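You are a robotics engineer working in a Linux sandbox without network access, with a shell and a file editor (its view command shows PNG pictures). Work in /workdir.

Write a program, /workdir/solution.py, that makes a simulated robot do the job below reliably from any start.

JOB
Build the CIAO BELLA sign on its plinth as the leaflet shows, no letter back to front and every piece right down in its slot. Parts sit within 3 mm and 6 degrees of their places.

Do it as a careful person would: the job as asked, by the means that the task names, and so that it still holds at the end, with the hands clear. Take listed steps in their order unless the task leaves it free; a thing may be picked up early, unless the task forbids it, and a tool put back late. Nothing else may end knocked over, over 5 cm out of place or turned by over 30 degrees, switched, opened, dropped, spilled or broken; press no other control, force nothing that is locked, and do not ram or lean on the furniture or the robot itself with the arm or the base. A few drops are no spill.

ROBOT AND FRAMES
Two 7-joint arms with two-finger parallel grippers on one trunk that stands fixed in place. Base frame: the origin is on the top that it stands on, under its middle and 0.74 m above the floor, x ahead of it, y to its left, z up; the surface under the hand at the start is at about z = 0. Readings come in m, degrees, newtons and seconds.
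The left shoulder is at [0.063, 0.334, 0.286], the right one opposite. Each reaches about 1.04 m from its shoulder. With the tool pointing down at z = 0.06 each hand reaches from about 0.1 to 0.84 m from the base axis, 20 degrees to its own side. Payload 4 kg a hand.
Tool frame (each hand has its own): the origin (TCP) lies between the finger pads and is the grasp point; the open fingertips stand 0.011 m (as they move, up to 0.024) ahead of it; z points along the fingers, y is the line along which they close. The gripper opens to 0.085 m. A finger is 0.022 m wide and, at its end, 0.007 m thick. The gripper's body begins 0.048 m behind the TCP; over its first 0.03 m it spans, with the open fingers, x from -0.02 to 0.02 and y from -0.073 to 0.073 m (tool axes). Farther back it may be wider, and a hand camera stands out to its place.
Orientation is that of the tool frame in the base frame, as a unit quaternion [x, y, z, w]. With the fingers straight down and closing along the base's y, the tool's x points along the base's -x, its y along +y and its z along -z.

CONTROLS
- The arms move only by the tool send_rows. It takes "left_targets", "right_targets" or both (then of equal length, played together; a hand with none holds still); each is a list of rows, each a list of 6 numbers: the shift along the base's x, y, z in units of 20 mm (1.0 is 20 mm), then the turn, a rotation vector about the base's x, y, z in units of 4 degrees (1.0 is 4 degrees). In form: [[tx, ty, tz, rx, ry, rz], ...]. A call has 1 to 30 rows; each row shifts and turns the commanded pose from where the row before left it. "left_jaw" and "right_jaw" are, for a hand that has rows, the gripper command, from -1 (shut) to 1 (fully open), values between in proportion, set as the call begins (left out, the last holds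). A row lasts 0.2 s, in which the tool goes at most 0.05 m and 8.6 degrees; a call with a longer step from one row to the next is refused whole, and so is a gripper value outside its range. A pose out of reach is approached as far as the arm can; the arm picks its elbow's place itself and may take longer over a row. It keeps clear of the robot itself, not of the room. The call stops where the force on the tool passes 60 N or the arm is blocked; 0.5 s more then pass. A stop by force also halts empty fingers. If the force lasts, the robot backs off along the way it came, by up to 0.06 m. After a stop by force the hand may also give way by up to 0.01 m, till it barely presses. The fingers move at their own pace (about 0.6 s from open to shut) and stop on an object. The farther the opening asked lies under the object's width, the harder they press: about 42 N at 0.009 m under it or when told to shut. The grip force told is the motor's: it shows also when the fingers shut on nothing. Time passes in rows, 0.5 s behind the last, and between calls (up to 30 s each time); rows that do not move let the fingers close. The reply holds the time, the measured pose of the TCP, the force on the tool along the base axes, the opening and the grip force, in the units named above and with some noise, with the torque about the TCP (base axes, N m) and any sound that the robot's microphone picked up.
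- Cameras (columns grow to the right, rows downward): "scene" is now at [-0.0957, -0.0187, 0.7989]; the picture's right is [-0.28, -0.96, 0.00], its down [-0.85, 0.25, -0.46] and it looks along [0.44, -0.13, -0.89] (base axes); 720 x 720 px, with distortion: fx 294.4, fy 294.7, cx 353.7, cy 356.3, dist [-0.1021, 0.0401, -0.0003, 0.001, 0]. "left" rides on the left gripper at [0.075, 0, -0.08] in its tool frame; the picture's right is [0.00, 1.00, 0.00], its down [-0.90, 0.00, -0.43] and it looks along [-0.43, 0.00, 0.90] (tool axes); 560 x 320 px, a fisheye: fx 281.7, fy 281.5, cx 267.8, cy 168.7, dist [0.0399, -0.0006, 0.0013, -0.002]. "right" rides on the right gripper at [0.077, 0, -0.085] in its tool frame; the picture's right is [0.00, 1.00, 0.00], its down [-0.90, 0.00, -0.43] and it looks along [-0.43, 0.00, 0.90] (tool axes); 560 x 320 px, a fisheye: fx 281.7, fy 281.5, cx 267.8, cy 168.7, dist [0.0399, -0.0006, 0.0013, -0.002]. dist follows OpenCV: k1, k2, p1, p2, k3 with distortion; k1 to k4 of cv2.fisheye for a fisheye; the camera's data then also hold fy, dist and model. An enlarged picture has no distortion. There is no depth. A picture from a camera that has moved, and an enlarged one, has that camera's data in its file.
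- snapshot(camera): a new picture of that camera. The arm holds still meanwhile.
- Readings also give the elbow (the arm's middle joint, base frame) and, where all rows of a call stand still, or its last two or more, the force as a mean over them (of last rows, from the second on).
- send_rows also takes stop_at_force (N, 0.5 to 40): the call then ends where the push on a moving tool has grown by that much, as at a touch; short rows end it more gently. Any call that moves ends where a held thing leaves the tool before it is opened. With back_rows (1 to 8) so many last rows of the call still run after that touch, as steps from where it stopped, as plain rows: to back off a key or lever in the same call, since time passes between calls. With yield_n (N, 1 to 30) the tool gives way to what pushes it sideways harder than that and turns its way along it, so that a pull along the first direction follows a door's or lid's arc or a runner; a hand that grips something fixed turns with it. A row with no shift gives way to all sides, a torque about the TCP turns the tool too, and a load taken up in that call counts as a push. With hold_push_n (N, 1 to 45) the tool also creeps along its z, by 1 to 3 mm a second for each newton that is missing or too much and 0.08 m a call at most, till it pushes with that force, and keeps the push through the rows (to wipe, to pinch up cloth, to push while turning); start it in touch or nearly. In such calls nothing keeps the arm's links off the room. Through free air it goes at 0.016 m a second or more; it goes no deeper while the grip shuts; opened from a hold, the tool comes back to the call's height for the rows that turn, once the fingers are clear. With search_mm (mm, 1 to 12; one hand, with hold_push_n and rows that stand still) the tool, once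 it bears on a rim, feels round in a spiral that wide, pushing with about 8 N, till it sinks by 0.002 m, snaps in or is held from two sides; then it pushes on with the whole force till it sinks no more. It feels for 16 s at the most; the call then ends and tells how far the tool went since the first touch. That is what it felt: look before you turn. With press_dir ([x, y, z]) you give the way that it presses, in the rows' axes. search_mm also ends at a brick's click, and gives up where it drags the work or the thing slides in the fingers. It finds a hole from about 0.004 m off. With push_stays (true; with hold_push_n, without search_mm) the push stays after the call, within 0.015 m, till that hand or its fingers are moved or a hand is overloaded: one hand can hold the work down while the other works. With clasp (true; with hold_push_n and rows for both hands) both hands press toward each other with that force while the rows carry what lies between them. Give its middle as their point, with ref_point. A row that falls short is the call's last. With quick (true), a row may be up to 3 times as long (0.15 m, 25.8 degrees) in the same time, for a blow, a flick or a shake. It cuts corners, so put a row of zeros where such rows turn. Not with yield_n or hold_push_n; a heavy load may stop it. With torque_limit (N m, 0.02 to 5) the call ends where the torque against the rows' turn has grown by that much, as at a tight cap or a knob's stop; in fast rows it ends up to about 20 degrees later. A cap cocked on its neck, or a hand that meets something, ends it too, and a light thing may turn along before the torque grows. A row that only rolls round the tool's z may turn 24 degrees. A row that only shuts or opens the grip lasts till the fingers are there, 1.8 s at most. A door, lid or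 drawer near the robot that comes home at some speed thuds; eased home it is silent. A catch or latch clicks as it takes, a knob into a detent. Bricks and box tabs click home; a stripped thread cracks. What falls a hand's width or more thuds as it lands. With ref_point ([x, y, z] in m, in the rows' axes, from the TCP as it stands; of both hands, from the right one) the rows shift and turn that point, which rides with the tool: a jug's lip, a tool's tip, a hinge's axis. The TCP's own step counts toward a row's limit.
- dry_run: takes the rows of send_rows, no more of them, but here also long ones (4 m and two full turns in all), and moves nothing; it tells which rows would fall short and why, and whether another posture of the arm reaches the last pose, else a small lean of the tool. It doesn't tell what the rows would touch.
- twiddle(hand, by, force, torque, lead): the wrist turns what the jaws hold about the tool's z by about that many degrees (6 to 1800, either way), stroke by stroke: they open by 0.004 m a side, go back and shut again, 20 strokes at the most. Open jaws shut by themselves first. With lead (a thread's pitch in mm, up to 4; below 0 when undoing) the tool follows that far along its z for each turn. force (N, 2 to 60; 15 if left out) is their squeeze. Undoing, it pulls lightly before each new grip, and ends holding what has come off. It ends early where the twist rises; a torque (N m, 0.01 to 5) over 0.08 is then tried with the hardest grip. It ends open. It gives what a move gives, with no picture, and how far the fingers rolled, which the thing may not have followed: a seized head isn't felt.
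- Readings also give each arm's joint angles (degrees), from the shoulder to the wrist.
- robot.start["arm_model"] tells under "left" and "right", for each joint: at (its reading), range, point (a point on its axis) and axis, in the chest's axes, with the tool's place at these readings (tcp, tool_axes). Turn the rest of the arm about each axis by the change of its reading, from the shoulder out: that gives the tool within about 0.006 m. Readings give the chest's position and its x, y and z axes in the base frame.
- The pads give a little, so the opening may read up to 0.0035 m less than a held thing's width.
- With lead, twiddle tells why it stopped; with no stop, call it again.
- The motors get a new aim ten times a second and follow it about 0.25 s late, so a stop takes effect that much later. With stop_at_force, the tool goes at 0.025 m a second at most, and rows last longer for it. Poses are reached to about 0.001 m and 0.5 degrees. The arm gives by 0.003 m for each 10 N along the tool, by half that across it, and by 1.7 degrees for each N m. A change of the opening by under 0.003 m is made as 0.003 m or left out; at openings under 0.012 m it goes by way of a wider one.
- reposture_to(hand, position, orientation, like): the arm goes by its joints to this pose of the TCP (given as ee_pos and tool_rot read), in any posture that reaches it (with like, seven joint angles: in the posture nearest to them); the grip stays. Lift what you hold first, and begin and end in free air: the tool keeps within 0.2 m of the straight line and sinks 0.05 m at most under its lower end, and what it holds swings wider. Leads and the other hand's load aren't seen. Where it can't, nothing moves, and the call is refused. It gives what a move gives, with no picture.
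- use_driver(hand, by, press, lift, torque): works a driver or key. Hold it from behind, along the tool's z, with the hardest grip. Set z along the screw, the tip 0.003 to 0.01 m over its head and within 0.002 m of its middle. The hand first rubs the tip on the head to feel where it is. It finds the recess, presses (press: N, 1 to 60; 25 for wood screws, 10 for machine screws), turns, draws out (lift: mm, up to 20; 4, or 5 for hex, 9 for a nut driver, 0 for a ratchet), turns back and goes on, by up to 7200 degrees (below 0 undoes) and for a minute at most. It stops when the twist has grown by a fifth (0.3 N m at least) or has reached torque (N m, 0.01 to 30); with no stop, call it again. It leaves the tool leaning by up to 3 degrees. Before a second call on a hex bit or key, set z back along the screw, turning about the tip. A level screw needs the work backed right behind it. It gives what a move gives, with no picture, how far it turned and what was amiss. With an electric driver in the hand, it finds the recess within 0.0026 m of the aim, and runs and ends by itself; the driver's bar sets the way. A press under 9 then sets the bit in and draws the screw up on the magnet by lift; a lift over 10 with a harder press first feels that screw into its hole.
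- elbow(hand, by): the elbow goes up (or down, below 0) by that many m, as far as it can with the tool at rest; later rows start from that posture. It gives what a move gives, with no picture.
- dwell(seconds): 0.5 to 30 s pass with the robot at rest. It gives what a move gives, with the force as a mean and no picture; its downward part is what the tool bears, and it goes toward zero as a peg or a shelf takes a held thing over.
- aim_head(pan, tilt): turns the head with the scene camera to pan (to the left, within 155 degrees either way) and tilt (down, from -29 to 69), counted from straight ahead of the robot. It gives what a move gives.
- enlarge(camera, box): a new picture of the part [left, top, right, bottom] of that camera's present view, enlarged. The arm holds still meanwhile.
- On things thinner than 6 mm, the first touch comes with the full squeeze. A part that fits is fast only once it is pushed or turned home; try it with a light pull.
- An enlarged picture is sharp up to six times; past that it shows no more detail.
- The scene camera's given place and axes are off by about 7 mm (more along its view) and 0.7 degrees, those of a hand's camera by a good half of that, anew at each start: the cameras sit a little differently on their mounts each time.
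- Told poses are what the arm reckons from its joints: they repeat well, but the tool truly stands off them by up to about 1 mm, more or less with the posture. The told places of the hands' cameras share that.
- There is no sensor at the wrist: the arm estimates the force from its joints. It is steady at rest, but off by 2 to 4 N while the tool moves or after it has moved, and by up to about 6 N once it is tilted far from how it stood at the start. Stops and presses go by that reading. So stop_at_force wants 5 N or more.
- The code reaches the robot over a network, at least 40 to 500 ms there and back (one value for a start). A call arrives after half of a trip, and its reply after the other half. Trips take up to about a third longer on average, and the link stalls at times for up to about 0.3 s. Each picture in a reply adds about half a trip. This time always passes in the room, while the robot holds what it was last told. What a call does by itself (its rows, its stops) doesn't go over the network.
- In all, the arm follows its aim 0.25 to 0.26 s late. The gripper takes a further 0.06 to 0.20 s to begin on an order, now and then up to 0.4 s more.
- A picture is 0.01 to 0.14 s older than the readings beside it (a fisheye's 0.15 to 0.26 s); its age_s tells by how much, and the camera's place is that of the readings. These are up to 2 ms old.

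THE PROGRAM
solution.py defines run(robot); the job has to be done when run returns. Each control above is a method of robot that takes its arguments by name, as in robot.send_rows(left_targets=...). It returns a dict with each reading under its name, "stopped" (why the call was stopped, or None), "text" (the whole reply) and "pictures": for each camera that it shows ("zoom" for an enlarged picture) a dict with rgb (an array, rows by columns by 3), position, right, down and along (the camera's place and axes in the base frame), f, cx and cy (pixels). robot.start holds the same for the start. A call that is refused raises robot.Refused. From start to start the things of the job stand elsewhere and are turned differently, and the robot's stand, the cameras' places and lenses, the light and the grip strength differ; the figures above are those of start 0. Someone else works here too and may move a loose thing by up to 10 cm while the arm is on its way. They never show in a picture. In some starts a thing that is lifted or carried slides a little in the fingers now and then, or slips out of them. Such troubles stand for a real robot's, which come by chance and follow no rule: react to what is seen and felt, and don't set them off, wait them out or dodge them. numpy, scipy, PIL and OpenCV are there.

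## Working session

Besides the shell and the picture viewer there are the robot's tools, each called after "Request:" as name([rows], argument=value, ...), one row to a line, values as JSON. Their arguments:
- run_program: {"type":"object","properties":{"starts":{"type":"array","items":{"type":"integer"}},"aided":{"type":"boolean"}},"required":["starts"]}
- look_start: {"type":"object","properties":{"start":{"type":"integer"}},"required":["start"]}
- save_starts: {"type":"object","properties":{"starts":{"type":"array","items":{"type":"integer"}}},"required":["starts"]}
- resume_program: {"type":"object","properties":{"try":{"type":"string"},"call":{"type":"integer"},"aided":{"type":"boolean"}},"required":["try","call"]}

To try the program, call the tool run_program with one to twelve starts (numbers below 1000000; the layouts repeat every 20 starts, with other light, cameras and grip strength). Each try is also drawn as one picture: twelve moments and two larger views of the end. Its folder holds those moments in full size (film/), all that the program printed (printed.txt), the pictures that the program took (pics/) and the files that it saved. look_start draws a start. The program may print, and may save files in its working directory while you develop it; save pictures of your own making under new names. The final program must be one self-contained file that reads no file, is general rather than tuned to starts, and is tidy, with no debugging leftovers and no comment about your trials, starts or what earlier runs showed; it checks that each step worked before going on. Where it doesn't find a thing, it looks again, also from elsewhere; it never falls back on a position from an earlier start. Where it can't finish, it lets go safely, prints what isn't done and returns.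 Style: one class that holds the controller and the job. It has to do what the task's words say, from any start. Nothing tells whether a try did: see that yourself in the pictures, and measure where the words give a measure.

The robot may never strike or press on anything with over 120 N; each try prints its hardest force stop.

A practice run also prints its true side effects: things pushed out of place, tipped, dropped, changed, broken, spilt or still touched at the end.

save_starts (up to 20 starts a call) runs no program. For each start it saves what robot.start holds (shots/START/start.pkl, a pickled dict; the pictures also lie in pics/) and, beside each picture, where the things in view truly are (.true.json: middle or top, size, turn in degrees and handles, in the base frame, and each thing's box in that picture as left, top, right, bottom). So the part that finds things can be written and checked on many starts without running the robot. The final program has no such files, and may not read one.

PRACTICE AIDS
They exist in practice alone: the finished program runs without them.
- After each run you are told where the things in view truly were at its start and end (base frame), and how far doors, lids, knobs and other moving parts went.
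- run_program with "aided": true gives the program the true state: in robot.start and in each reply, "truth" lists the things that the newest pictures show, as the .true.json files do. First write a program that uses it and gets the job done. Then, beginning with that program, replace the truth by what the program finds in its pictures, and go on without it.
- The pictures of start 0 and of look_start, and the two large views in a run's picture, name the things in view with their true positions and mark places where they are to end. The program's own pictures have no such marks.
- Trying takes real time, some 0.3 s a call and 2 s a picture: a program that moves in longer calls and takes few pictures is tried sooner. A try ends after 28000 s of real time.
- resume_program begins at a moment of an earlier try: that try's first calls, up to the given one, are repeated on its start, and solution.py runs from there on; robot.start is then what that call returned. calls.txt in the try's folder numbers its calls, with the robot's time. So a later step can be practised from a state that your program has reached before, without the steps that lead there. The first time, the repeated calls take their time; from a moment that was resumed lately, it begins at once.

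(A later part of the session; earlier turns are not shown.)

```bash
cd /workdir; cat src/c_vision.py src/d_search.py
```

```text
    # Pictures.

    def look(self, camera, points=None):
        """An undistorted picture that just takes in some points, or all that a camera sees."""
        lens = self.lens[camera]
        size = np.array(lens["rgb"].shape[1::-1])
        middle = half = size / 2
        if points is not None:
            pixels = self.raw_pixels(camera, points)
            half = np.minimum(max(np.ptp(pixels, axis=0).max(), size[0] / 6), size) / 2
            middle = np.clip((pixels.min(axis=0) + pixels.max(axis=0)) / 2, half, size - half)
        corners = [int(value) for value in (*middle - half, *middle + half)]
        picture = self.robot.enlarge(camera=camera, box=corners)["pictures"]["zoom"]
        if camera == "scene":
            lens = lens | {key: picture[key] for key in ("position", "right", "down", "along")}
            self.lens[camera] = lens
        rgb = cv2.GaussianBlur(picture["rgb"].astype(np.float32), (0, 0), 0.8)
        return SimpleNamespace(
            camera=camera, told=told_pose(picture), error=estimate(IDENTITY, error(0.5, 0.1)),
            f=picture["f"], centre=np.array([picture["cx"], picture["cy"]]), rgb=rgb,
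            grey=grown((rgb.min(axis=2) > 0.7 * rgb.max(axis=2) - 6).astype(np.uint8), 1),
            solids=self.robot_solids(camera))

    def raw_pixels(self, camera, points):
        """About where a camera's own, distorted picture shows some points."""
        lens = self.lens[camera]
        told = self.tool(camera) @ self.camera_mount[camera] if camera in HANDS else told_pose(lens)
        local = moved(inv(told @ self.camera_error[camera].pose), points)
        angle = np.arctan2(norm(local[:, :2], axis=1, keepdims=True), local[:, 2:]).clip(0, 1.1)
        off_axis = angle if lens["model"] == "fisheye" else np.tan(angle)
        off_axis *= 1 + lens["dist"][0] * off_axis ** 2 + lens["dist"][1] * off_axis ** 4
        return unit(local[:, :2]) * off_axis * lens["f"] + (lens["cx"], lens["cy"])

    def robot_solids(self, camera):
        """What of the robot may stand in a camera's way."""
        solids = self.trunk_solids()
        for hand in HANDS:
            gripper = hand_solids(self.opening(hand))[:-5 if hand == camera else None]
            solids += self.arm_solids(hand, self.joints(hand)) + placed(self.tool(hand), gripper)
        margin = 0.5 * MM if camera in HANDS else 2.5 * MM
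        return [(pose, half, radius + margin) for pose, half, radius in solids]

    def eye(self, view):
        """The pose of the camera that took a picture, as far as it is known."""
        return view.told @ self.camera_error[view.camera].pose @ view.error.pose

    def project(self, view, points):
        return to_pixels(view, moved(inv(self.eye(view)), points))

    def in_frame(self, view, points):
        pixels = self.project(view, points)
        return np.all((pixels > 3) & (pixels < len(view.rgb) - 4), axis=1)

    def at_height(self, view, pixels, height):
        """The points at a height that pixels show."""
        eye = self.eye(view)
        rays = to_rays(view, pixels) @ eye[:3, :3].T
        return eye[:3, 3] + rays * (height - eye[2, 3]) / np.minimum(rays[..., 2:], -1e-3)

    def in_sight(self, view, points, pieces=()):
        """Which points are in a picture, behind neither the robot, the plinth, the leaflet nor
        one of the given pieces. The robot has no colour, so it is not where the picture has."""
        seen, eye = self.in_frame(view, points), self.eye(view)[:3, 3]
        columns, rows = self.project(view, points).clip(0, len(view.rgb) - 1).round().astype(int).T
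        grey = seen & (view.grey[rows, columns] > 0)
        seen[grey] = ~hidden(view.solids, points[grey], eye)
        things = [(pose, half, -0.001) for pose, half, _ in self.thing_solids(pieces)]
        return seen & ~hidden(things, points, eye) if things else seen

    # Fitting poses to the edges in pictures.

    def visible_edges(self, view, thing, every):
        """The edge points of a thing that a picture should show, and which are on its outline."""
        edges = subset(thing.model.edges, np.s_[::every])
        sight = unit(moved(inv(thing.pose), self.eye(view)[:3, 3]) - edges.point)
        first, second = (dot(normal, sight) > 0 for normal in (edges.first, edges.second))
        keep = (first != second) | (first & edges.crease)
        keep &= np.abs(dot(edges.along, sight)) < 0.96
        if thing.model.relief is not None:
            march = edges.point[:, None] + sight[:, None] * np.arange(1.5, 70, 1.5)[:, None] * MM
            keep &= ~inside(thing.model.relief, march).any(axis=1)
        keep[keep] = self.in_sight(view, moved(thing.pose, edges.point[keep]), self.others(thing))
        return subset(SimpleNamespace(**vars(edges), outline=first != second), keep)

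    def match_edges(self, view, thing, reach, every=1):
        """Seeks every so many edge points of a thing across their edge, within a reach (m). A
        point that is found gets the plane through the camera and the edge as seen."""
        edges = self.visible_edges(view, thing, every)
        if len(edges.point) == 0:
            return SimpleNamespace(point=NO_POINTS, plane=NO_POINTS, found=edges.outline, pixel=0)
        to_camera = inv(self.eye(view)) @ thing.pose
        pixels, ahead, away = (to_pixels(view, moved(to_camera, edges.point + 1e-4 * step))
                               for step in (0, edges.along, edges.away))
        along = unit(ahead - pixels)
        across = along[:, ::-1] * (1, -1)
        across *= np.where(dot(across, away - pixels) < 0, -1, 1)[:, None]
        pixel = np.median(moved(to_camera, edges.point)[:, 2]) / view.f
        stride = max(0.5, reach / pixel / 24)
        margin = int(np.ceil(2 / stride)) + 1
        count = int(max(reach / pixel, 2) / stride) + margin
        track = pixels[:, None] + across[:, None] * np.arange(-count, count + 1)[:, None] * stride
        profiles = sum(sampled(view.rgb, track + side * along[:, None]) for side in (-1.5, 0, 1.5))
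        offset, found = edge_offsets(profiles / 3, margin, thing.colour, edges.outline)
        seen = pixels + across * offset[:, None] * stride
        plane = unit(np.cross(to_rays(view, seen), to_rays(view, seen + along)))
        return SimpleNamespace(point=edges.point, plane=plane, found=found, pixel=pixel)

    def all_matches(self, view, thing, reach):
        """The matched edges of a thing. The pieces in the plinth's slots count as part of it."""
        yield self.match_edges(view, thing, reach)
        if thing is self.plinth:
            for piece in self.seated():
                match = self.match_edges(view, piece, reach, every=5)
                match.point = moved(slot_pose(*piece.slot), match.point)
                yield match

    def edge_equations(self, view, thing, match, free, tolerance):
        """How far matched edge points are off, and how that changes with the free estimates.
        Points that are off by much more than the tolerance count for little."""
        to_camera = inv(self.eye(view)) @ thing.pose
        own, plane = match.point[match.found], match.plane[match.found]
        seen, normal = moved(to_camera, own), plane @ to_camera[:3, :3]
        miss, noise = dot(seen, plane), np.hypot(0.7 * match.pixel, 0.4 * MM)
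        weight = 1 / noise / (1 + (miss / max(tolerance, 0.7 * noise)) ** 2)
        by_thing = np.hstack([normal, np.cross(own, normal)])
        by_camera = -np.hstack([plane, np.cross(seen, plane)])
        slopes = [by_thing * (item is thing)
                  + by_camera * (item is view.error or item is self.camera_error[view.camera])
                  for item in free]
        return np.hstack(slopes) * weight[:, None], miss * weight

    def fit(self, views, things, free, reaches):
        """Corrects the free estimates till the things lie on their edges in the pictures.
        The reaches (mm) say how far the edges are sought, round after round."""
        for reach in np.array(reaches) * MM:
            self.carry_along()
            sightings = [(view, thing, match) for view, thing in product(views, things)
                         for match in self.all_matches(view, thing, reach)]
            for tolerance in reach * np.array([0.8, 0.4, 0.25]):
                strays = [item.weight @ to_twist(inv(item.prior) @ item.pose) for item in free]
                equations = [(block_diag(*(item.weight for item in free)), np.concatenate(strays))]
                equations += [self.edge_equations(*seen, free, tolerance) for seen in sightings]
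                slopes, misses = map(np.concatenate, zip(*equations))
                steps = np.linalg.solve(slopes.T @ slopes, -slopes.T @ misses)
                for item, step in zip(free, steps.reshape(-1, 6)):
                    item.pose = item.pose @ from_twist(step)
        self.carry_along()

    def agreement(self, view, thing):
        """The share of a thing's visible edge points that lie on an edge in a picture."""
        close = []
        for match in self.all_matches(view, thing, 1.2 * MM):
            miss = dot(moved(inv(self.eye(view)) @ thing.pose, match.point), match.plane)
            close.extend(match.found & (np.abs(miss) < 0.5 * MM + 0.5 * match.pixel))
        return sum(close) / max(len(close), 25)

    # Finding the table, the plinth, the leaflet and the holders.

    def from_above(self, view, image, xs, ys, height):
        """An image laid out over the points of a level grid, with NaN where they are hidden."""
        grid = np.stack(np.broadcast_arrays(xs[:, None], ys, height), axis=-1)
        coarse = grid[1::3, 1::3]
        seen = self.in_sight(view, coarse.reshape(-1, 3)).reshape(coarse.shape[:2])
        seen = cv2.resize(seen.astype(np.uint8), grid.shape[1::-1], interpolation=cv2.INTER_NEAREST)
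        return np.where(seen, sampled(image, self.project(view, grid), np.nan), np.nan)

    def best_place(self, view, pairs, low, high, headings, cell, taken=()):
        """The pose on the table, between two corners, at which the first point of each pair looks
        whiter than the second, and the share of pairs for which it does."""
        pad = int(norm(pairs[..., :2], axis=-1).max() / cell) + 2
        counts = (np.subtract(high, low) / cell).astype(int) + 1
        xs, ys = (start + np.arange(-pad, count + pad) * cell for start, count in zip(low, counts))
        whiteness = np.log(view.rgb.min(axis=2) + 10)
        heights = pairs[..., 2].round(4)
        layers = {z: self.from_above(view, whiteness, xs, ys, z + 0.0005)
                  for z in np.unique(heights)}
        places = np.stack(np.broadcast_arrays(xs[pad:-pad, None], ys[pad:-pad], 0), axis=-1)
        vacant = np.all([norm(places - pose[:3, 3], axis=2) > 0.125 for pose in taken], axis=0)
        results = []
        for angle in headings:
            score = np.zeros(counts, np.float32)
            cells = np.rint(moved(turn("z", angle), pairs)[..., :2] / cell).astype(int) + pad
            for pair, levels in zip(cells, heights):
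                white, dark = (layers[z][i:i + counts[0], j:j + counts[1]]
                               for (i, j), z in zip(pair, levels))
                score += cv2.patchNaNs(white - dark, 0).clip(-0.2, 0.4)
            score = cv2.GaussianBlur(score, (0, 0), 0.8) * vacant / 0.4 / len(pairs)
            best = np.unravel_index(np.argmax(score), counts)
            results.append((shift(*places[best]) @ turn("z", angle), score[best]))
        return max(results, key=lambda result: result[1])

    def anywhere(self, view, pairs, headings, cell, taken=()):
        low, high = (0.05, self.table.right + 0.05), (self.table.far - 0.1, self.table.left - 0.05)
        return self.best_place(view, pairs, low, high, headings, cell, taken)

    def find_table(self, view):
        """Finds how far the wooden top reaches ahead and to either side."""
        xs, ys = np.arange(0.1, 1.1, 0.01), np.arange(-1.2, 1.2, 0.01)
        wood = self.from_above(view, colour_share(view.rgb, "wood"), xs, ys, 0.001)

        def first_bare(rows, places):
            bare = np.nansum(rows, axis=1) < 0.15 * np.sum(np.isfinite(rows), axis=1)
            runs = np.flatnonzero(np.convolve(bare, np.ones(4), "valid") == 4)
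            return places[runs[0] if len(runs) else -1]

        left, right = (first_bare(wood[5:50].T[side], ys[side])
                       for side in (np.s_[120:], np.s_[120::-1]))
        far = first_bare(wood[:, (ys > right) & (ys < left)], xs)
        require(far > 0.4 and left - right > 0.6, "the table is not in sight")
        self.table = SimpleNamespace(far=far, left=left, right=right)

    def find_plinth(self, view):
        """Seeks the plinth all over the table. Returns a close picture of it."""
        before, self.plinth = self.plinth, None
        plinth = SimpleNamespace(model=plinth_model(), colour="white")
        pose, score = self.anywhere(view, plinth.model.pairs, np.arange(-136, -43, 2), 0.003)
        self.plinth = plinth if score > 0.3 else before
        require(self.plinth is plinth, "the plinth is not in sight")
        expect(plinth, estimate(pose, error((10, 10, 1), (0.2, 0.2, 3))))
        self.fit([view], [plinth], [plinth], (10, 6, 4))
        close = self.plinth_view()
        self.fit([close], [plinth], [plinth], (6, 4, 3, 2))
        return close

    def plinth_view(self):
        corners = 1.15 * skin(self.plinth.model.solids, 1)
        return self.look("scene", moved(self.plinth.pose, corners))

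    def shows_plinth(self, view):
        """Whether the plinth is about where a picture shows it, which is then shifted to suit."""
        expect(view.error, estimate(IDENTITY, error(2, 0.1)))
        self.fit([view], [self.plinth], [view.error], (4, 3, 2))
        return self.agreement(view, self.plinth) > FAIR_AGREEMENT

    def seat(self, slot):
        return self.plinth.pose @ slot_pose(*slot)

    def seated(self):
        return [piece for piece in self.pieces if piece.slot]

    def carry_along(self):
        """Keeps the pieces that are in their slots with the plinth."""
        for piece in self.seated():
            piece.pose = self.seat(piece.slot)

    def find_leaflet(self, view):
        self.leaflet = None
        pose, score = self.anywhere(view, leaflet_pairs(), np.arange(-130, -49, 2), 0.004)
        self.leaflet = pose if score > 0.15 else None

    def find_holders(self, view):
        self.holders = []
        for _ in range(2):
            pose, score = self.anywhere(view, holder_pairs(), range(0, 180, 4), 0.004, self.holders)
            if score > 0.15:
                self.holders.append(pose)

    def support(self, point):
        """The height of the surface under a point."""
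        solids = self.holder_solids() + placed(self.plinth.pose, self.plinth.model.solids)
        return max([0] + [pose[2, 3] + half[2] for pose, half, _ in solids
                          if np.all(np.abs(moved(inv(pose), point)[:2]) < half[:2])])

    # Recognising a piece.
< truncated lines 266-320 >
...ds a score and a pose for each
        stance, which gives a piece's turn and height."""
        colour, shape = kind.split()
        model, border = self.models[shape], 24
        part, pixel = self.window(view, spot, colour, 1.5 * MM), self.project(view, spot)
        for stance in stances:
            middle = moved(stance, model.middle)
            pose = shift(*self.at_height(view, pixel, middle[2]) - middle) @ stance
            drawn = silhouette(model, part.into @ pose, part, part.size)
            drawn = drawn[border:-border, border:-border].astype(np.float32)
            score = (cv2.matchTemplate(part.colour, 2.5 * drawn - grown(drawn, 3) / 2, cv2.TM_CCORR)
                     - cv2.matchTemplate(part.open, drawn, cv2.TM_CCORR))
            _, best, _, place = cv2.minMaxLoc(score)
            there = pixel + (np.array(place) - border) * view.f / part.f
            yield best, shift(*self.at_height(view, there, middle[2]) - middle) @ stance

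    def stances(self, model, spot, attitude):
        """The turns and heights at which a piece may be found at a spot."""
        ground, round_trip = self.support(spot), 180 if model.symmetric else 360
        if attitude == "upright":
            return [shift(z=max(TAB, ground)) @ turn("z", angle)
                    for angle in range(0, round_trip, 15)]
        stances, step = model.stances, 15
        if attitude == "leaning":
            angles, step = product(range(-70, 71, 20), range(0, 360, 20)), 20
            stances = [turn("x", tilt) @ turn("y", roll) for tilt, roll in angles]
        return [rested(model, turn("z", angle) @ stance, ground)
                for stance, angle in product(stances, range(0, round_trip, step))]

    def recognise(self, view, spot, kinds, attitude):
        """The pieces in an attitude that a patch of colour might be, fitted to a picture."""
        starts, spread, handicap = ATTITUDES[attitude]
        candidates = []
        for kind in kinds:
            colour, shape = kind.split()
            model, taken = self.models[shape], []
            matches = self.matches(view, spot, kind, self.stances(model, spot, attitude))
            for score, pose in sorted(matches, key=lambda match: -match[0]):
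                if len(taken) < starts and all(turned(model, pose, other) > 35 for other in taken):
                    taken.append(pose)
                    candidates.append((score, pose, SimpleNamespace(
                        kind=kind, colour=colour, model=model, slot=None, sure=False, views=[])))
        candidates.sort(key=lambda candidate: -candidate[0])
        for score, pose, piece in candidates[:starts + 4]:
            if score > 0.55 * candidates[0][0]:
                self.refit([view], piece, [on_ground(piece.model, pose, error(*spread))])
                piece.doubt += handicap
                yield piece

    # Taking stock.

    def forget(self, piece):
        self.pieces = self.others(piece)

    def lose(self, piece, how):
        """Gives up on what is known of a piece, and on the step in hand."""
        self.forget(piece)
        self.lost_at = middle_of(piece)
        raise RuntimeError(f"the {piece.kind} {how}")

    def loose(self, kind):
        return [piece for piece in self.pieces
                if piece.kind == kind and piece.sure and piece.slot is None]

    def missing(self):
        return KINDS - Counter(piece.kind for piece in self.pieces if piece.sure)

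    def is_filled(self, slot):
        return any(piece.slot == slot for piece in self.pieces)

    def is_seated(self, piece, slot, tolerance=0.0045):
        seat = self.seat(slot)
        return apart(seat, piece.pose)[0] < tolerance and turned(piece.model, seat, piece.pose) < 5

    def patches(self, view):
        """The (colour, spot) of patches on the table that no known piece accounts for."""
        size, eye = len(view.rgb), self.eye(view)
        unexplained = np.ones((size, size), np.uint8)
        for piece in self.pieces:
            depth = moved(inv(eye), piece.pose[:3, 3])[2]
            if depth > 0.08:
                shape = silhouette(piece.model, inv(eye) @ piece.pose, view, size)
                unexplained[grown(shape, int(4 * MM * view.f / depth) + 2) > 0] = 0
        for colour in PIECE_COLOURS:
            mask = unexplained * (colour_share(view.rgb, colour) > 0.6)
            _, labels, stats, _ = cv2.connectedComponentsWithStats(mask)
            areas = stats[:, cv2.CC_STAT_AREA]
            thickness = cv2.distanceTransform(mask, cv2.DIST_L2, 3)
            for label in np.flatnonzero(areas[1:] > 15) + 1:
                core = np.unravel_index(np.argmax(thickness * (labels == label)), mask.shape)
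                ray = (self.at_height(view, np.flip(core), z) for z in np.arange(0.13, 0.02, -0.01))
                spot = next(point for point in ray if point[2] < self.support(point) + 0.035)
                pixel = moved(inv(eye), spot)[2] / view.f
                if (areas[label] * pixel ** 2 > 150 * MM ** 2 and thickness[core] * pixel > 3.5 * MM
                        and pixel < 4 * MM and -0.12 < spot[0] < self.table.far
                        and self.table.right < spot[1] < self.table.left
                        and self.in_sight(view, spot[None])[0]):
                    yield colour, spot

    def identify(self, view, spot, colour):
        """Adds the piece that a patch of colour most likely is. It is sure if no other piece or
        pose suits the picture nearly as well, and a leaning one only when seen from close by."""
        candidates = []
        for attitude in ATTITUDES:
            kinds = KINDS if attitude == "upright" else self.missing()
            if all(piece.doubt > CLEAR_DOUBT for piece in candidates):
                candidates += self.recognise(
                    view, spot, [kind for kind in kinds if kind.startswith(colour)], attitude)
        if not candidates:
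            return
        best = min(candidates, key=lambda piece: piece.doubt)
        rivals = [piece.doubt - 0.07 for piece in candidates
                  if piece.kind != best.kind or turned(best.model, piece.pose, best.pose) > 25]
        best.sure = (best.doubt < min([SURE_DOUBT] + rivals) and best.shown > 0.6
                     and (is_level(best) or view.camera in HANDS))
        best.views = [] if is_level(best) else [view]
        if best.sure and self.loose(best.kind) and not self.missing()[best.kind]:
            self.forget(self.loose(best.kind)[0])
        for kind, slot in LEAFLET_ORDER:
            if best.sure and kind == best.kind and self.is_seated(best, slot):
                best.slot = slot
        self.pieces.append(best)

    def scan(self, wide):
        """Takes a closer look at whatever is new in a wide picture."""
        tried, close = [], None
        for _ in range(2 * len(LEAFLET_ORDER)):
            fresh = ((colour, spot) for colour, spot in self.patches(wide)
                     if all(norm(spot - other) > 0.025 for other in tried))
            colour, spot = next(fresh, (None, None))
            if colour is None:
                return
            tried.append(spot)
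            if close is None or not self.in_frame(close, ball(spot, 0.05)).all():
                close = self.look(wide.camera, ball(spot, 0.11))
            self.identify(close, spot, colour)

    def vantages(self, hand, target, azimuth):
        """Postures from which a hand's camera sees a point, from as near to a side as may be."""
        obstacles, blocking = self.obstacles(hand), self.trunk_solids() + self.thing_solids()
        for aside, elevation, distance in product(
                (0, 25, -25, 50, -50), (55, 68, 40, 80), (0.24, 0.33)):
            camera = (shift(*target) @ turn("z", azimuth + aside - 90) @ turn("x", 90 + elevation)
                      @ shift(z=-distance))
            pose = camera @ inv(self.camera_mount[hand])
            joints = self.posture(hand, pose)
            if (joints is not None and not hidden(blocking, target[None], camera[:3, 3])[0]
                    and self.clearance(hand, pose, self.opening(hand), obstacles) > 0.02):
                yield joints

    def go_and_see(self, hands, target, azimuths):
        """Brings a hand's camera to where it sees a point. Returns the hand, or None."""
        for hand, azimuth in product(hands, azimuths):
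            goals = islice(self.vantages(hand, target, azimuth), 3)
            if any(self.send(hand, goal) for goal in goals):
                return hand
        return None

    def inspect(self, target, azimuths, piece=None):
        """Looks round a point with the nearer hand, afresh at a piece that is in doubt. Returns
        the picture, or None."""
        hand = self.go_and_see(HANDS if target[1] > 0 else HANDS[::-1], target, azimuths)
        if hand is None:
            return None
        self.forget(piece)
        view = self.look(hand, ball(target, 0.16))
        self.scan(view)
        return view

    def overview(self):
        table = self.table
        return self.look("scene", list(product((0, table.far), (table.left, table.right), [0])))

    def survey(self):
        """Looks over the table with the scene camera while both arms are out of the way. Returns
        a close picture of the plinth."""
        require(all([self.rest(hand) for hand in HANDS]), "an arm could not get out of the way")
        if self.table is None:
            self.find_table(self.look("scene"))
        self.wide = self.overview()
        close = self.plinth and self.plinth_view()
        if not (close and self.shows_plinth(close)):
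            close = self.find_plinth(self.wide)
        self.find_leaflet(self.wide)
        self.find_holders(self.wide)
        return close

    def check_seated(self, view, piece):
        """Counts a piece as loose if a picture shows that it is not right down in its slot."""
        self.judge([view], piece)
        if piece.doubt > CLEAR_DOUBT and piece.shown > 0.5:
            slot, piece.slot = piece.slot, None
            self.refit([view], piece, raised_guesses(piece.pose))
            if piece.doubt > LOST_DOUBT:
                self.forget(piece)
            elif self.is_seated(piece, slot, 0.003):
                piece.slot = slot

    def take_stock(self):
        """Checks what has been built, and finds what has moved or is new."""
        close = self.survey()
        if self.agreement(close, self.plinth) > FAIR_AGREEMENT:
            for piece in self.seated():
                self.check_seated(close, piece)
        for piece in self.pieces:
            if self.in_sight(self.wide, middle_of(piece)[None])[0]:
                misfit, shown = self.misfit(self.wide, piece)
                if misfit > 0.5 and shown > 0.4:
                    self.forget(piece)
        self.scan(self.wide)

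    def seek(self, kinds):
        """While a piece of some kinds lacks, the hands look at whatever is in doubt, and then
        into the places that no picture has shown."""
        def lacking(colour=""):
            return any(self.missing()[kind] for kind in kinds if kind.startswith(colour))

        def clear_up_doubts():
            for aside in (20, -35, 90):
                for piece in self.pieces:
                    if (not piece.sure and lacking(piece.colour)
                            and any(piece is known for known in self.pieces)):
                        sides = heading(piece.pose @ turn("z", 90)) + aside + np.array([0, 180])
                        self.inspect(middle_of(piece), sides, piece)

        for hand in HANDS:
            if lacking():
                self.scan(self.look(hand))
        clear_up_doubts()
        unseen = self.spots(0.05, 0.02)
        unseen = np.vstack([self.lost_at, unseen[~self.in_sight(self.wide, unseen, self.pieces)]])
        for _ in range(12):
            if not lacking() or len(unseen) == 0:
                break
            target = np.r_[unseen[0, :2], self.support(unseen[0]) + 0.03]
            view = self.inspect(target, (180, 90, -90, 0))
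            reach = norm((unseen - target)[:, :2], axis=1)
            unseen = unseen[np.argsort(reach)][np.sort(reach) > 0.06]
            if view:
                unseen = unseen[~self.in_sight(view, unseen)]
                clear_up_doubts()
        if not self.missing():
            self.pieces = [piece for piece in self.pieces if piece.sure]

    def spots(self, pitch, room):
        """Points just over the bare table that have some room round them."""
        xs = np.arange(-0.06, self.table.far, pitch)
        ys = np.arange(self.table.right + 0.02, self.table.left, pitch)
        spots = np.array(list(product(xs, ys, [TAB])))
        solids = self.thing_solids() + self.holder_solids() + self.trunk_solids()
        return spots[distances(stacked(solids), spots).min(axis=0) > room]

    # Learning how the cameras sit.

    def register(self, view):
        """Shifts a picture's own error so that it shows the plinth where that is thought to be."""
        plinth, self.plinth = self.plinth, None
        middle, guesses = plinth.pose[:2, 3], []
        for height in np.linspace(-0.024, 0.024, 7):
            pose, _ = self.best_place(
                view, plinth.model.pairs + (0, 0, height), middle - 0.04, middle + 0.04,
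                heading(plinth.pose) + np.arange(-2, 3), 0.002)
            guess = SimpleNamespace(**vars(plinth))
            expect(guess, estimate(shift(z=height) @ pose, error(10, 1)))
            self.fit([view], [guess], [guess], (4, 3, 2, 1.2, 1.2))
            guesses.append(guess)
        seen = max(guesses, key=lambda guess: self.agreement(view, guess))
        view.error.pose = inv(self.eye(view)) @ plinth.pose @ inv(seen.pose) @ self.eye(view)
        self.plinth = plinth
        return view

    def calibrate(self):
        """Corrects the cameras' poses by pictures of the plinth taken from several sides."""
        level = squared(self.plinth.pose)
        expect(self.plinth, estimate(level, error((15, 15, 0.5), (0.1, 0.1, 3))))
        views = [self.register(self.plinth_view())]
        for hand in HANDS:
            for x, azimuths in ((0.05, (-35, 35)), (-0.06, (-90, 90)), (0, (-145, 145))):
                target = moved(level, (x, 0, 0.1))
                if self.go_and_see([hand], target, np.add(azimuths, heading(level))):
                    views.append(self.register(self.look(hand, ball(target, 0.14))))
            self.rest(hand)
        again = self.plinth_view()
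        again.error = views[0].error
        require(self.agreement(again, self.plinth) > 0.7, "the plinth has moved")
        views = [view for view in views if self.agreement(view, self.plinth) > 0.7]
        require({view.camera for view in views} == set(self.camera_error),
                "a camera does not see the plinth")
        errors = [*self.camera_error.values(), *(view.error for view in views)]
        self.fit(views, [self.plinth], [self.plinth, *errors], (3, 2, 1.5, 1))
```

```bash
cd /workdir; sed -n 255,682p src/a_geom.py
```

```text
        points.append(moved(pose, grid[np.abs(grid).max(axis=1) == 1] * half))
    return np.vstack(points)


# The gripper and its grasps.

def fingertip(opening):
    """How far the fingertips stand ahead of the TCP."""
    return np.sqrt(0.057 ** 2 - (opening / 2 - 0.005) ** 2) - 0.032


def finger_solids(opening):
    """Both fingers with their linkage, in the tool frame."""
    pad, tip = opening / 2, fingertip(opening)
    hinge, knuckle = (pad + 0.0075, tip - 0.044), (pad + 0.0255, tip - 0.051)
    links = ((hinge, (0.0127, -0.076), 0.02), (hinge, knuckle, 0.0135),
             (knuckle, (0.06, -0.061 - 0.3 * opening), 0.0135))
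    finger = [box(IDENTITY, (-PAD_HALF, pad, tip - 0.0375), (PAD_HALF, pad + 0.007, tip)),
              box(IDENTITY, (-0.008, pad + 0.007, tip - 0.042), (0.008, pad + 0.0125, tip - 0.006))]
    for (y0, z0), (y1, z1), width in links:
        along = shift(0, y0, z0) @ turn("x", np.degrees(np.arctan2(z1 - z0, y1 - y0)))
        length = np.hypot(y1 - y0, z1 - z0)
        finger.append(box(along, (-width, -0.005, -0.006), (width, length + 0.005, 0.006)))
    return finger + placed(turn("z", 180), finger)


def hand_solids(opening):
    """The gripper in the tool frame; its last five solids are the wrist and the cameras."""
    return finger_solids(opening) + [
        box(IDENTITY, (-0.015, -0.02, -0.065), (0.015, 0.02, -0.047)),
        box(IDENTITY, (-0.015, -0.04, -0.1), (0.015, 0.04, -0.065)),
        box(IDENTITY, (-0.036, -0.036, -0.17), (0.036, 0.036, -0.095)),
        box(IDENTITY, (-0.053, -0.016, -0.12), (-0.03, 0.016, -0.08)),
        box(IDENTITY, (0.036, -0.045, -0.167), (0.077, 0.045, -0.127)),
        box(IDENTITY, (0.036, -0.008, -0.122), (0.07, 0.008, -0.1)),
        box(shift(0.081, 0, -0.098) @ turn("y", -25), (-0.014, -0.016, -0.013),
            (0.014, 0.016, 0.011)),
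    ]


def both_ways(pose, width, cost):
    """The two grasps at a tool pose in a piece's frame, with the camera on either side."""
    return [SimpleNamespace(pose=pose @ turn("z", flip), width=width, cost=cost)
            for flip in (0, 180)]


def face_grasps(pinch):
    """Grasps of the two faces of a piece from above: those that suit a slot."""
    for tilt in (0, 12, -12, 22, -22, 32, -32, 42, -42, 52, -52):
        pose = shift(*pinch) @ turn("y", tilt) @ turn("x", 180) @ shift(z=-PINCH)
        yield from both_ways(pose, THICKNESS, abs(tilt) / (30 if tilt > 0 else 20))


def foot_grasps():
    """Grasps of a foot by its ends or its faces, with which a fallen piece can be righted."""
    length, thickness, height = FOOT
    for side, tilt in product((-1, 1), (35, 45, 55)):
        corner = shift(0, -side * 0.004, height) @ turn("x", 180 - side * tilt)
        pose = corner @ shift(0, -side * PAD_HALF, -fingertip(length)) @ turn("z", 90)
        yield from both_ways(pose, length, 2 + abs(tilt - 45) / 30)
    for end, tilt in product((-1, 1), (40, 55, 90, 135, 180)):
        pose = shift(end * 0.013, 0, 0.007) @ turn("y", end * tilt) @ turn("x", 180)
        yield from both_ways(pose @ shift(z=-PINCH), thickness, 2.5)


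def rim_grasps(rim):
    """Grasps of a lying piece from straight above, wherever its rim has two opposite spots."""
    for angle in range(0, 180, 15):
        along, _, aside = moved(turn("y", -angle), rim).T
        for offset in np.arange(aside.min() - 0.007, aside.max() + 0.008, 0.005):
            pad, lane = (np.abs(aside - offset) < PAD_HALF + margin for margin in (0, 0.0025))
            low, high = along[pad].min(), along[pad].max()
            a, b = (aside[pad & (np.abs(along - end) < 0.4 * MM)] for end in (low, high))
            overlap = min(a.max(), b.max()) - max(a.min(), b.min())
            if (overlap > -0.08 * (high - low) and np.ptp(along[lane]) < high - low + 0.003 < 0.07
                    and max(np.abs(a - offset).min(), np.abs(b - offset).min()) < 0.008):
                for side in (-1, 1):
                    pose = (turn("y", angle) @ shift((low + high) / 2, 0, offset)
                            @ turn("x", side * 90) @ turn("z", 90)
                            @ shift(z=0.004 - fingertip(high - low)))
                    yield from both_ways(pose, high - low, 2 + 3 * ramp(overlap, 0.004, -0.002))


def touches(piece):
    """Grasps of no width: the tips of the shut fingers on the top of a piece."""
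    hull = moved(piece.pose, piece.model.hull)
    top = hull[np.argmax(hull[:, 2] - 0.3 * norm((hull - middle_of(piece))[:, :2], axis=1))]
    for side, tilt in product(range(0, 180, 45), (0, 25, -25)):
        tool = shift(*top) @ turn("z", side) @ turn("y", tilt) @ turn("x", 180)
        yield from both_ways(inv(piece.pose) @ tool @ shift(z=-fingertip(0)), 0, abs(tilt) / 25)


# The shapes of the kit.

def arc(x, z, rx, rz, start, end):
    angles = np.radians(np.linspace(start, end, int(abs(end - start) / 15) + 2))
    return list(zip(x + rx * np.cos(angles), z + rz * np.sin(angles)))


def mirrored(outline):
    return [(-x, z) for x, z in reversed(outline)]


def drawings():
    """The faces of the pieces in mm over the foot: their parts as (half thickness, outline,
    holes), whether they read the same from behind, and where the fingers take them."""
    half_a = [(9, 11.4), (11.8, 0), (23.3, 0), (7.7, 58)]
    half_i = [(13, 0), (13, 11), (5.5, 11), (5.5, 47), (13, 47), (13, 58)]
    half_lemon = ([(7, 0)] + arc(0, 18, 21, 17, -70.5, -13) + [(24.3, 16.1), (26, 18), (24.3, 19.9)]
                  + arc(0, 18, 21, 17, 13, 84))
    leaf = [(9.8, 33), (14.5, 37.3), (17.8, 43.2), (18.8, 50.6), (11.6, 48.9), (5.8, 45),
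            (2, 39.8), (0.7, 34.9)]
    bowls = arc(2.5, 18, 18, 18, -90, 48) + arc(1.2, 41.5, 16.5, 16.5, -33, 90)
    return {
        "A": ([(8, half_a + mirrored(half_a), [(-5.6, 23), (0, 45), (5.6, 23)])], True, (0, 38)),
        "B": ([(8, [(-19.5, 58), (-19.5, 0)] + bowls,
                [(-8.5, 11), (-8.5, 25)] + arc(2.5, 18, 7, 7, 90, -90),
                [(-8.5, 36), (-8.5, 47)] + arc(1.2, 41.5, 5.5, 5.5, 90, -90))], False, (-5, 39)),
        "C": ([(8, arc(3, 29, 23.5, 29, 50, 310) + arc(3, 29, 12.5, 18, 305, 55))],
              False, (-8, 40)),
        "E": ([(8, [(-18, 0), (18, 0), (18, 11), (-7, 11), (-7, 24), (13, 24), (13, 35), (-7, 35),
                    (-7, 47), (18, 47), (18, 58), (-18, 58)])], False, (-7, 39)),
        "I": ([(8, half_i + mirrored(half_i))], True, (0, 39)),
        "L": ([(8, [(-18, 0), (18, 0), (18, 11), (-7, 11), (-7, 58), (-18, 58)])],
              False, (-12.5, 39)),
        "O": ([(8, arc(0, 29, 22.5, 29, 0, 360)[1:], arc(0, 29, 11.5, 18, 360, 0)[1:])],
              True, (0, 42)),
        "lemon": ([(8, half_lemon + mirrored(half_lemon)), (6, leaf), (6, mirrored(leaf))],
                  True, (0, 22)),
    }


def edge_points(a, b, spacing):
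    count = max(1, round(norm(b - a) / spacing))
    return a + (b - a) * ((np.arange(count) + 0.5) / count)[:, None]


def edge_table(edges):
    """Joins edges into arrays with a row for each point. An edge is (points, its direction, the
    normals of its two faces, the direction away from the body)."""
    names = ("point", "along", "first", "second", "away")
    table = SimpleNamespace(**{
        name: np.vstack([np.broadcast_to(edge[i], edge[0].shape) for edge in edges])
        for i, name in enumerate(names)})
    table.crease = dot(table.first, table.second) < 0.8
    return table


def prism_edges(half, loop, spacing=3 * MM):
    """The edges that a loop in x and z makes when it is drawn out along y."""
    across = np.array([0.0, 1.0, 0.0])
    corners = np.insert(loop, 1, 0, axis=1)
    along = unit(np.roll(corners, -1, axis=0) - corners)
    outward = np.cross(across, along)
    for i, (a, b) in enumerate(zip(corners, np.roll(corners, -1, axis=0))):
        for side in (across, -across):
            points = edge_points(a, b, spacing) + side * half
            yield points, along[i], outward[i], side, outward[i] + side
        if outward[i - 1] @ along[i] < 0:
            ridge = edge_points(a - across * half, a + across * half, spacing)
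            yield ridge, across, outward[i - 1], outward[i], outward[i - 1] + outward[i]


def inside(relief, points):
    """Which points lie in a piece, given the map of its half thickness over x and z."""
    cells = np.rint((points[..., ::2] + 0.04) / RELIEF_CELL).astype(int).clip(0, len(relief) - 1)
    return np.abs(points[..., 1]) < relief[cells[..., 1], cells[..., 0]]


def stable_stances(outlines):
    """The turns in which a piece stays on a level surface: on a face or on a side of its hull."""
    outlines = [loop.astype(np.float32) for loop in outlines]
    area, *moments = (sum(cv2.moments(loop)[name] for loop in outlines)
                      for name in ("m00", "m10", "m01"))
    middle, corners = np.divide(moments, area), cv2.convexHull(np.vstack(outlines))[:, 0]
    stances = [turn("x", 90), turn("x", -90)]
    for a, b in zip(corners, np.roll(corners, -1, axis=0)):
        length, along = norm(b - a), unit(b - a)
        if length > 0.01 and -0.003 < (middle - a) @ along < length + 0.003:
            stances.append(turn("y", np.degrees(np.arctan2(along[1], along[0]))))
    return stances


def piece_model(parts, symmetric, pinch):
    """All that vision and planning need to know of one shape."""
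    foot = (8.85, [(-24.85, -5.9), (24.85, -5.9), (24.85, 0), (-24.85, 0)])
    prisms = [(half * MM, [np.array(loop) * MM + (0, FOOT[2]) for loop in loops])
              for half, *loops in parts + [foot]]
    relief = np.zeros((480, 480))
    for half, loops in prisms:
        cells = [np.rint((loop + 0.04) / RELIEF_CELL).astype(np.int32) for loop in loops]
        relief = np.maximum(relief, cv2.fillPoly(np.zeros_like(relief), cells, half - 0.3 * MM))
    edges = edge_table([edge for half, loops in prisms for loop in loops
                        for edge in prism_edges(half, loop)])
    covered = inside(relief, edges.point + 0.6 * MM * edges.first - 0.5 * MM * edges.second)
    tab = np.array([(-0.012, 0), (-0.012, -TAB), (0.012, -TAB), (0.012, 0)])
    outlines = [loops[0] for _, loops in prisms] + [tab]
    rim = np.insert(np.vstack([edge_points(a, b, 0.5 * MM) for loop in outlines
                               for a, b in zip(loop, np.roll(loop, -1, axis=0))]), 1, 0, axis=1)
    body = rim[rim[:, 2] > FOOT[2] + MM]
    solids = [box(IDENTITY, (body[:, 0].min(), -THICKNESS / 2, FOOT[2]),
                  (body[:, 0].max(), THICKNESS / 2, body[:, 2].max())),
              box(IDENTITY, np.multiply(FOOT, (-0.5, -0.5, 0)), np.multiply(FOOT, (0.5, 0.5, 1))),
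              box(IDENTITY, (-0.012, -0.006, -TAB), (0.012, 0.006, 0))]
    faces = list(face_grasps(np.array([pinch[0] * MM, 0, pinch[1] * MM + FOOT[2]])))
    return SimpleNamespace(
        prisms=prisms, edges=subset(edges, ~covered), relief=cv2.erode(relief, np.ones((5, 5))),
        solids=solids, skin=skin(solids, 0.01), symmetric=symmetric,
        hull=np.vstack([edges.point, skin(solids[1:], 1)]),
        middle=np.array([0, 0, body[:, 2].max() / 2]), face_grasps=faces,
        other_grasps=[*foot_grasps(), *rim_grasps(rim)], stances=stable_stances(outlines))


def rested(model, pose, height=0.0):
    """A pose of a piece, shifted up or down till its lowest point is at a height."""
    return shift(z=height - moved(pose, model.hull)[:, 2].min()) @ pose


def middle_of(piece):
    return moved(piece.pose, piece.model.middle)


def is_level(piece):
    """Whether a piece is turned as it would stand or lie on a level surface."""
    return any(piece.pose[2, :3] @ stance[2, :3] > np.cos(np.radians(3))
               for stance in piece.model.stances)


def on_ground(model, pose, expected_error):
    """An estimate of a loose piece, with its error about its middle along the room's axes."""
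    return estimate(pose, expected_error, frame(model.middle, pose[:3, :3].T))


def turned(model, a, b):
    """The angle between two poses of a piece, which may look the same from behind."""
    return min(apart(a, b @ turn("z", flip))[1] for flip in (0, 180)[:1 + model.symmetric])


def slid_guesses(tool, grip):
    """Estimates of a held piece: where it was in the fingers, and where it may have slid to."""
    downward = -backed(tool, 1)[:3, 3] + tool[:3, 3]
    for slide, angle in ((0, 0), (7, 0), (14, 0), (7, 9), (7, -9), (14, 9), (14, -9), (21, 0),
                         (-7, 0), (7, 20), (7, -20)):
        pinch = tool @ shift(z=PINCH)
        pose = shift(*slide * MM * downward) @ pinch @ turn("y", angle) @ inv(pinch) @ tool @ grip
        yield estimate(pose, error((4, 0.4, 4), (0.5, 5, 0.5)), inv(grip))


def raised_guesses(seat):
    """Estimates of a piece in a slot: right down, and ever higher."""
    yield estimate(seat, error(0.1, 0.2))
    for height in (0.004, 0.01, TAB):
        yield estimate(seat @ shift(z=height), error((0.5, 0.5, 3), (1, 2, 1)))


def facing_cost(piece, before, after):
    """The cost of turning an upright letter round so that it shows its other face."""
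    is_letter = piece.model.symmetric and piece.colour != "yellow"
    upright = max(lean(before), lean(after)) < 30
    return 8 * (is_letter and upright and before[:3, 0] @ after[:3, 0] < 0.1)


def plan_for(piece, hold, pose, slot, cost):
    """A plan to take a piece with a hold to a pose: in a slot, or with none on the table."""
    cost += apart(piece.pose, pose)[0]
    return SimpleNamespace(piece=piece, hand=hold.hand, grasp=hold.grasp, pose=pose, slot=slot,
                           cost=cost)


def slot_pose(step, index):
    count, y, z = STEPS[step]
    return shift((index - (count - 1) / 2) * SLOT_PITCH, y, z)


def plinth_edges():
    """The rims of the plinth's slots, and those of its edges that stand out against the table."""
    (length, depth), low, high = PLINTH_HALF, STEPS["low"][2], STEPS["high"][2]
    profile = np.array([(-depth, 0), (depth, 0), (depth, high), (RISER_Y, high), (RISER_Y, low),
                        (-depth, low)])
    edges = [[moved(turn("z", 90), part) for part in edge]
             for edge in prism_edges(length, profile, 8 * MM)]
    up, corners = np.array([0.0, 0.0, 1.0]), [(-1, -1, 0), (1, -1, 0), (1, 1, 0), (-1, 1, 0)]
    for _, slot in LEAFLET_ORDER:
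        rim = moved(slot_pose(*slot), np.multiply(corners + corners[:1], (*SLOT_HALF, 0)))
        for a, b in pairwise(rim):
            inward = np.cross(up, unit(b - a))
            edges.append((edge_points(a, b, 3 * MM), unit(b - a), inward, up, inward))
    table = edge_table(edges)
    table.crease = np.all(np.abs(table.point[:, :2]) < np.subtract(PLINTH_HALF, MM), axis=1)
    riser = table.crease & (np.abs(table.point[:, 1] - RISER_Y) < MM)
    return subset(table, ~riser & (table.point[:, 2] > MM))


def plinth_model():
    """The plinth's solids, its edges, and pairs of points of which the first looks whiter."""
    (length, depth), solids, pairs = PLINTH_HALF, [], []
    for step, front, back in (("low", -depth, RISER_Y), ("high", RISER_Y, depth)):
        count, y, z = STEPS[step]
        solids.append(box(IDENTITY, (-length, front, 0), (length, back, z)))
        pairs += [moved(slot_pose(step, index), [(side * 0.018, 0, 0), (side * 0.007, 0, 0)])
                  for index in range(count) for side in (-1, 1)]
        pairs += [((side * (length - 0.005), y + dy, z), (side * (length + 0.01), y + dy, z))
                  for side in (-1, 1) for dy in (-0.012, 0.012)]
    for x in np.linspace(-0.174, 0.174, 7):
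        pairs += [((x, depth - 0.005, STEPS["high"][2]), (x, depth + 0.006, STEPS["high"][2])),
                  ((x, 0.005 - depth, STEPS["low"][2]), (x, -depth - 0.012, 0))]
    return SimpleNamespace(edges=plinth_edges(), solids=solids, pairs=np.array(pairs), relief=None)


def holder_pairs():
    """Pairs of points just within and just without the border of a holder's top."""
    length, depth = HOLDER_HALF
    pairs = []
    for side in (-1, 1):
        pairs += [[(x, side * (depth + offset), HOLDER_TOP) for offset in (-0.005, 0.006)]
                  for x in np.linspace(-0.095, 0.095, 9)]
        pairs += [[(side * (length + offset), y, HOLDER_TOP) for offset in (-0.005, 0.006)]
                  for y in np.linspace(-0.05, 0.05, 6)]
    return np.array(pairs)


def leaflet_pairs():
    """Pairs of points just within and just without the border of the leaning leaflet."""
    pairs = [((side * (LEAFLET_HALF - 0.005), 0, z), (side * (LEAFLET_HALF + 0.007), 0, z))
             for side in (-1, 1) for z in np.linspace(0.02, LEAFLET_LENGTH - 0.02, 8)]
    for x in np.linspace(-0.19, 0.19, 8):
        pairs += [((x, 0, 0.006), (x, 0, -0.008)),
                  ((x, 0, LEAFLET_LENGTH - 0.006), (x, 0, LEAFLET_LENGTH + 0.008))]
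    return moved(turn("x", -LEAFLET_LEAN), pairs)


# Estimates and pictures.

def error(millimetres, degrees):
    """The expected error of a pose along and about its three axes."""
    return np.r_[np.ones(3) * millimetres * MM, np.radians(np.ones(3) * degrees)]


def estimate(pose, expected_error, pivot=IDENTITY):
    """A pose that pictures may correct, by about an error in a pivot frame that rides on it."""
    lever = np.eye(6)
    lever[:3, 3:] = np.cross(pivot[:3, 3], np.eye(3))
    weight = block_diag(pivot[:3, :3].T, pivot[:3, :3].T) @ lever / expected_error[:, None]
    return SimpleNamespace(pose=pose, prior=pose, weight=weight)


def expect(thing, guess):
    vars(thing).update(vars(guess))


def told_pose(picture):
    axes = np.column_stack([picture["right"], picture["down"], picture["along"]])
    return frame(picture["position"], Rotation.from_matrix(axes).as_matrix())


def to_pixels(view, points):
    """Where an undistorted picture shows points that are given in the camera's frame."""
    return points[..., :2] / np.maximum(points[..., 2:], 1e-3) * view.f + view.centre


def to_rays(view, pixels):
    return np.insert((pixels - view.centre) / view.f, 2, 1, axis=-1)


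def sampled(image, pixels, outside=0.0):
    return cv2.remap(image, pixels.astype(np.float32), None, cv2.INTER_LINEAR,
                     borderValue=(outside,) * 3)


def colour_share(rgb, colour, gloss=1.0):
    """How surely each pixel has one of the colours of the job, from 0 to 1. With a gloss, that
    many times paler will do."""
    hue, saturation, value = cv2.split(cv2.cvtColor(rgb, cv2.COLOR_RGB2HSV))
    saturation *= gloss
    share = 0
    for low, high, palest in COLOURS[colour]:
        off = np.abs((hue - (low + high) / 2 + 180) % 360 - 180) - (high - low) / 2
        share = np.maximum(share, ramp(off, 4, -4) * ramp(saturation, palest - 0.05, palest + 0.05))
    return (share * ramp(value, *DARK)).astype(np.float32)


def edge_offsets(profiles, margin, colour, outline):
    """Where in each run of pixels a thing of a colour has its edge, counted from the middle, and
    whether it shows one. The runs lead outward and have a margin at both ends."""
    slope = gaussian_filter1d(profiles, 1.5, axis=1, order=1)[:, margin:-margin]
    inner, outer = profiles[:, :-2 * margin], profiles[:, 2 * margin:]
    if colour == "white":
        fitting = ramp(inner.min(axis=2) / (inner.max(axis=2) + 1), 0.5, 0.62)
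        sharpness, contrast = -slope[..., 2], (inner - outer)[..., 2] / (inner[..., 2] + 20)
    else:
        share = colour_share(profiles, colour)
        own, beyond = share[:, :-2 * margin], share[:, 2 * margin:]
        fitting = own * np.where(outline[:, None], 1 - 0.75 * beyond, beyond)
        sharpness = norm(slope, axis=2)
        contrast = norm(inner - outer, axis=2) / (norm(inner, axis=2) + 30)
    rows, last = np.arange(len(profiles)), slope.shape[1] - 1
    nearness = 1 - 0.5 * np.linspace(-1, 1, last + 1) ** 2
    best = np.argmax(np.maximum(sharpness, 0) * fitting * nearness, axis=1)
    for _ in range(3):
        nearby = np.clip(best[:, None] + (-1, 0, 1), 0, last)
        best = nearby[rows, np.argmax(sharpness[rows[:, None], nearby], axis=1)]
    before, peak, after = (sharpness[rows, np.clip(best + i, 0, last)] for i in (-1, 0, 1))
    exact = best + 0.5 * (after - before) / np.maximum(2 * peak - before - after, 1e-6)
    found = ((fitting * contrast)[rows, best] > 0.035) & (best > 0) & (best < last)
    return exact.clip(0, last) - last / 2, found


def raised(points, eye, height):
    """Points drawn toward the eye till they are not under a height."""
    share = np.clip((height - points[..., 2:]) / (eye[2] - points[..., 2:]), 0, 1)
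    return points + share * (eye - points)


def silhouette(model, to_camera, view, size):
    """The pixels that the coloured part of a piece covers."""
    image = np.zeros((size, size), np.uint8)
    for half, loops in model.prisms:
        faces = [[np.rint(16 * to_pixels(view, moved(to_camera, np.insert(loop, 1, y, axis=1))))
                  .astype(np.int32) for loop in loops] for y in (-half, half)]
        cv2.fillPoly(image, faces[0], 1, shift=4)
        for front, back in zip(*faces):
            for wall in np.stack([front, np.roll(front, 1, 0), np.roll(back, 1, 0), back], axis=1):
                cv2.fillConvexPoly(image, wall, 1, shift=4)
    return image


def grown(mask, pixels):
    return cv2.dilate(mask, cv2.getStructuringElement(cv2.MORPH_ELLIPSE, (2 * pixels + 1,) * 2))
```

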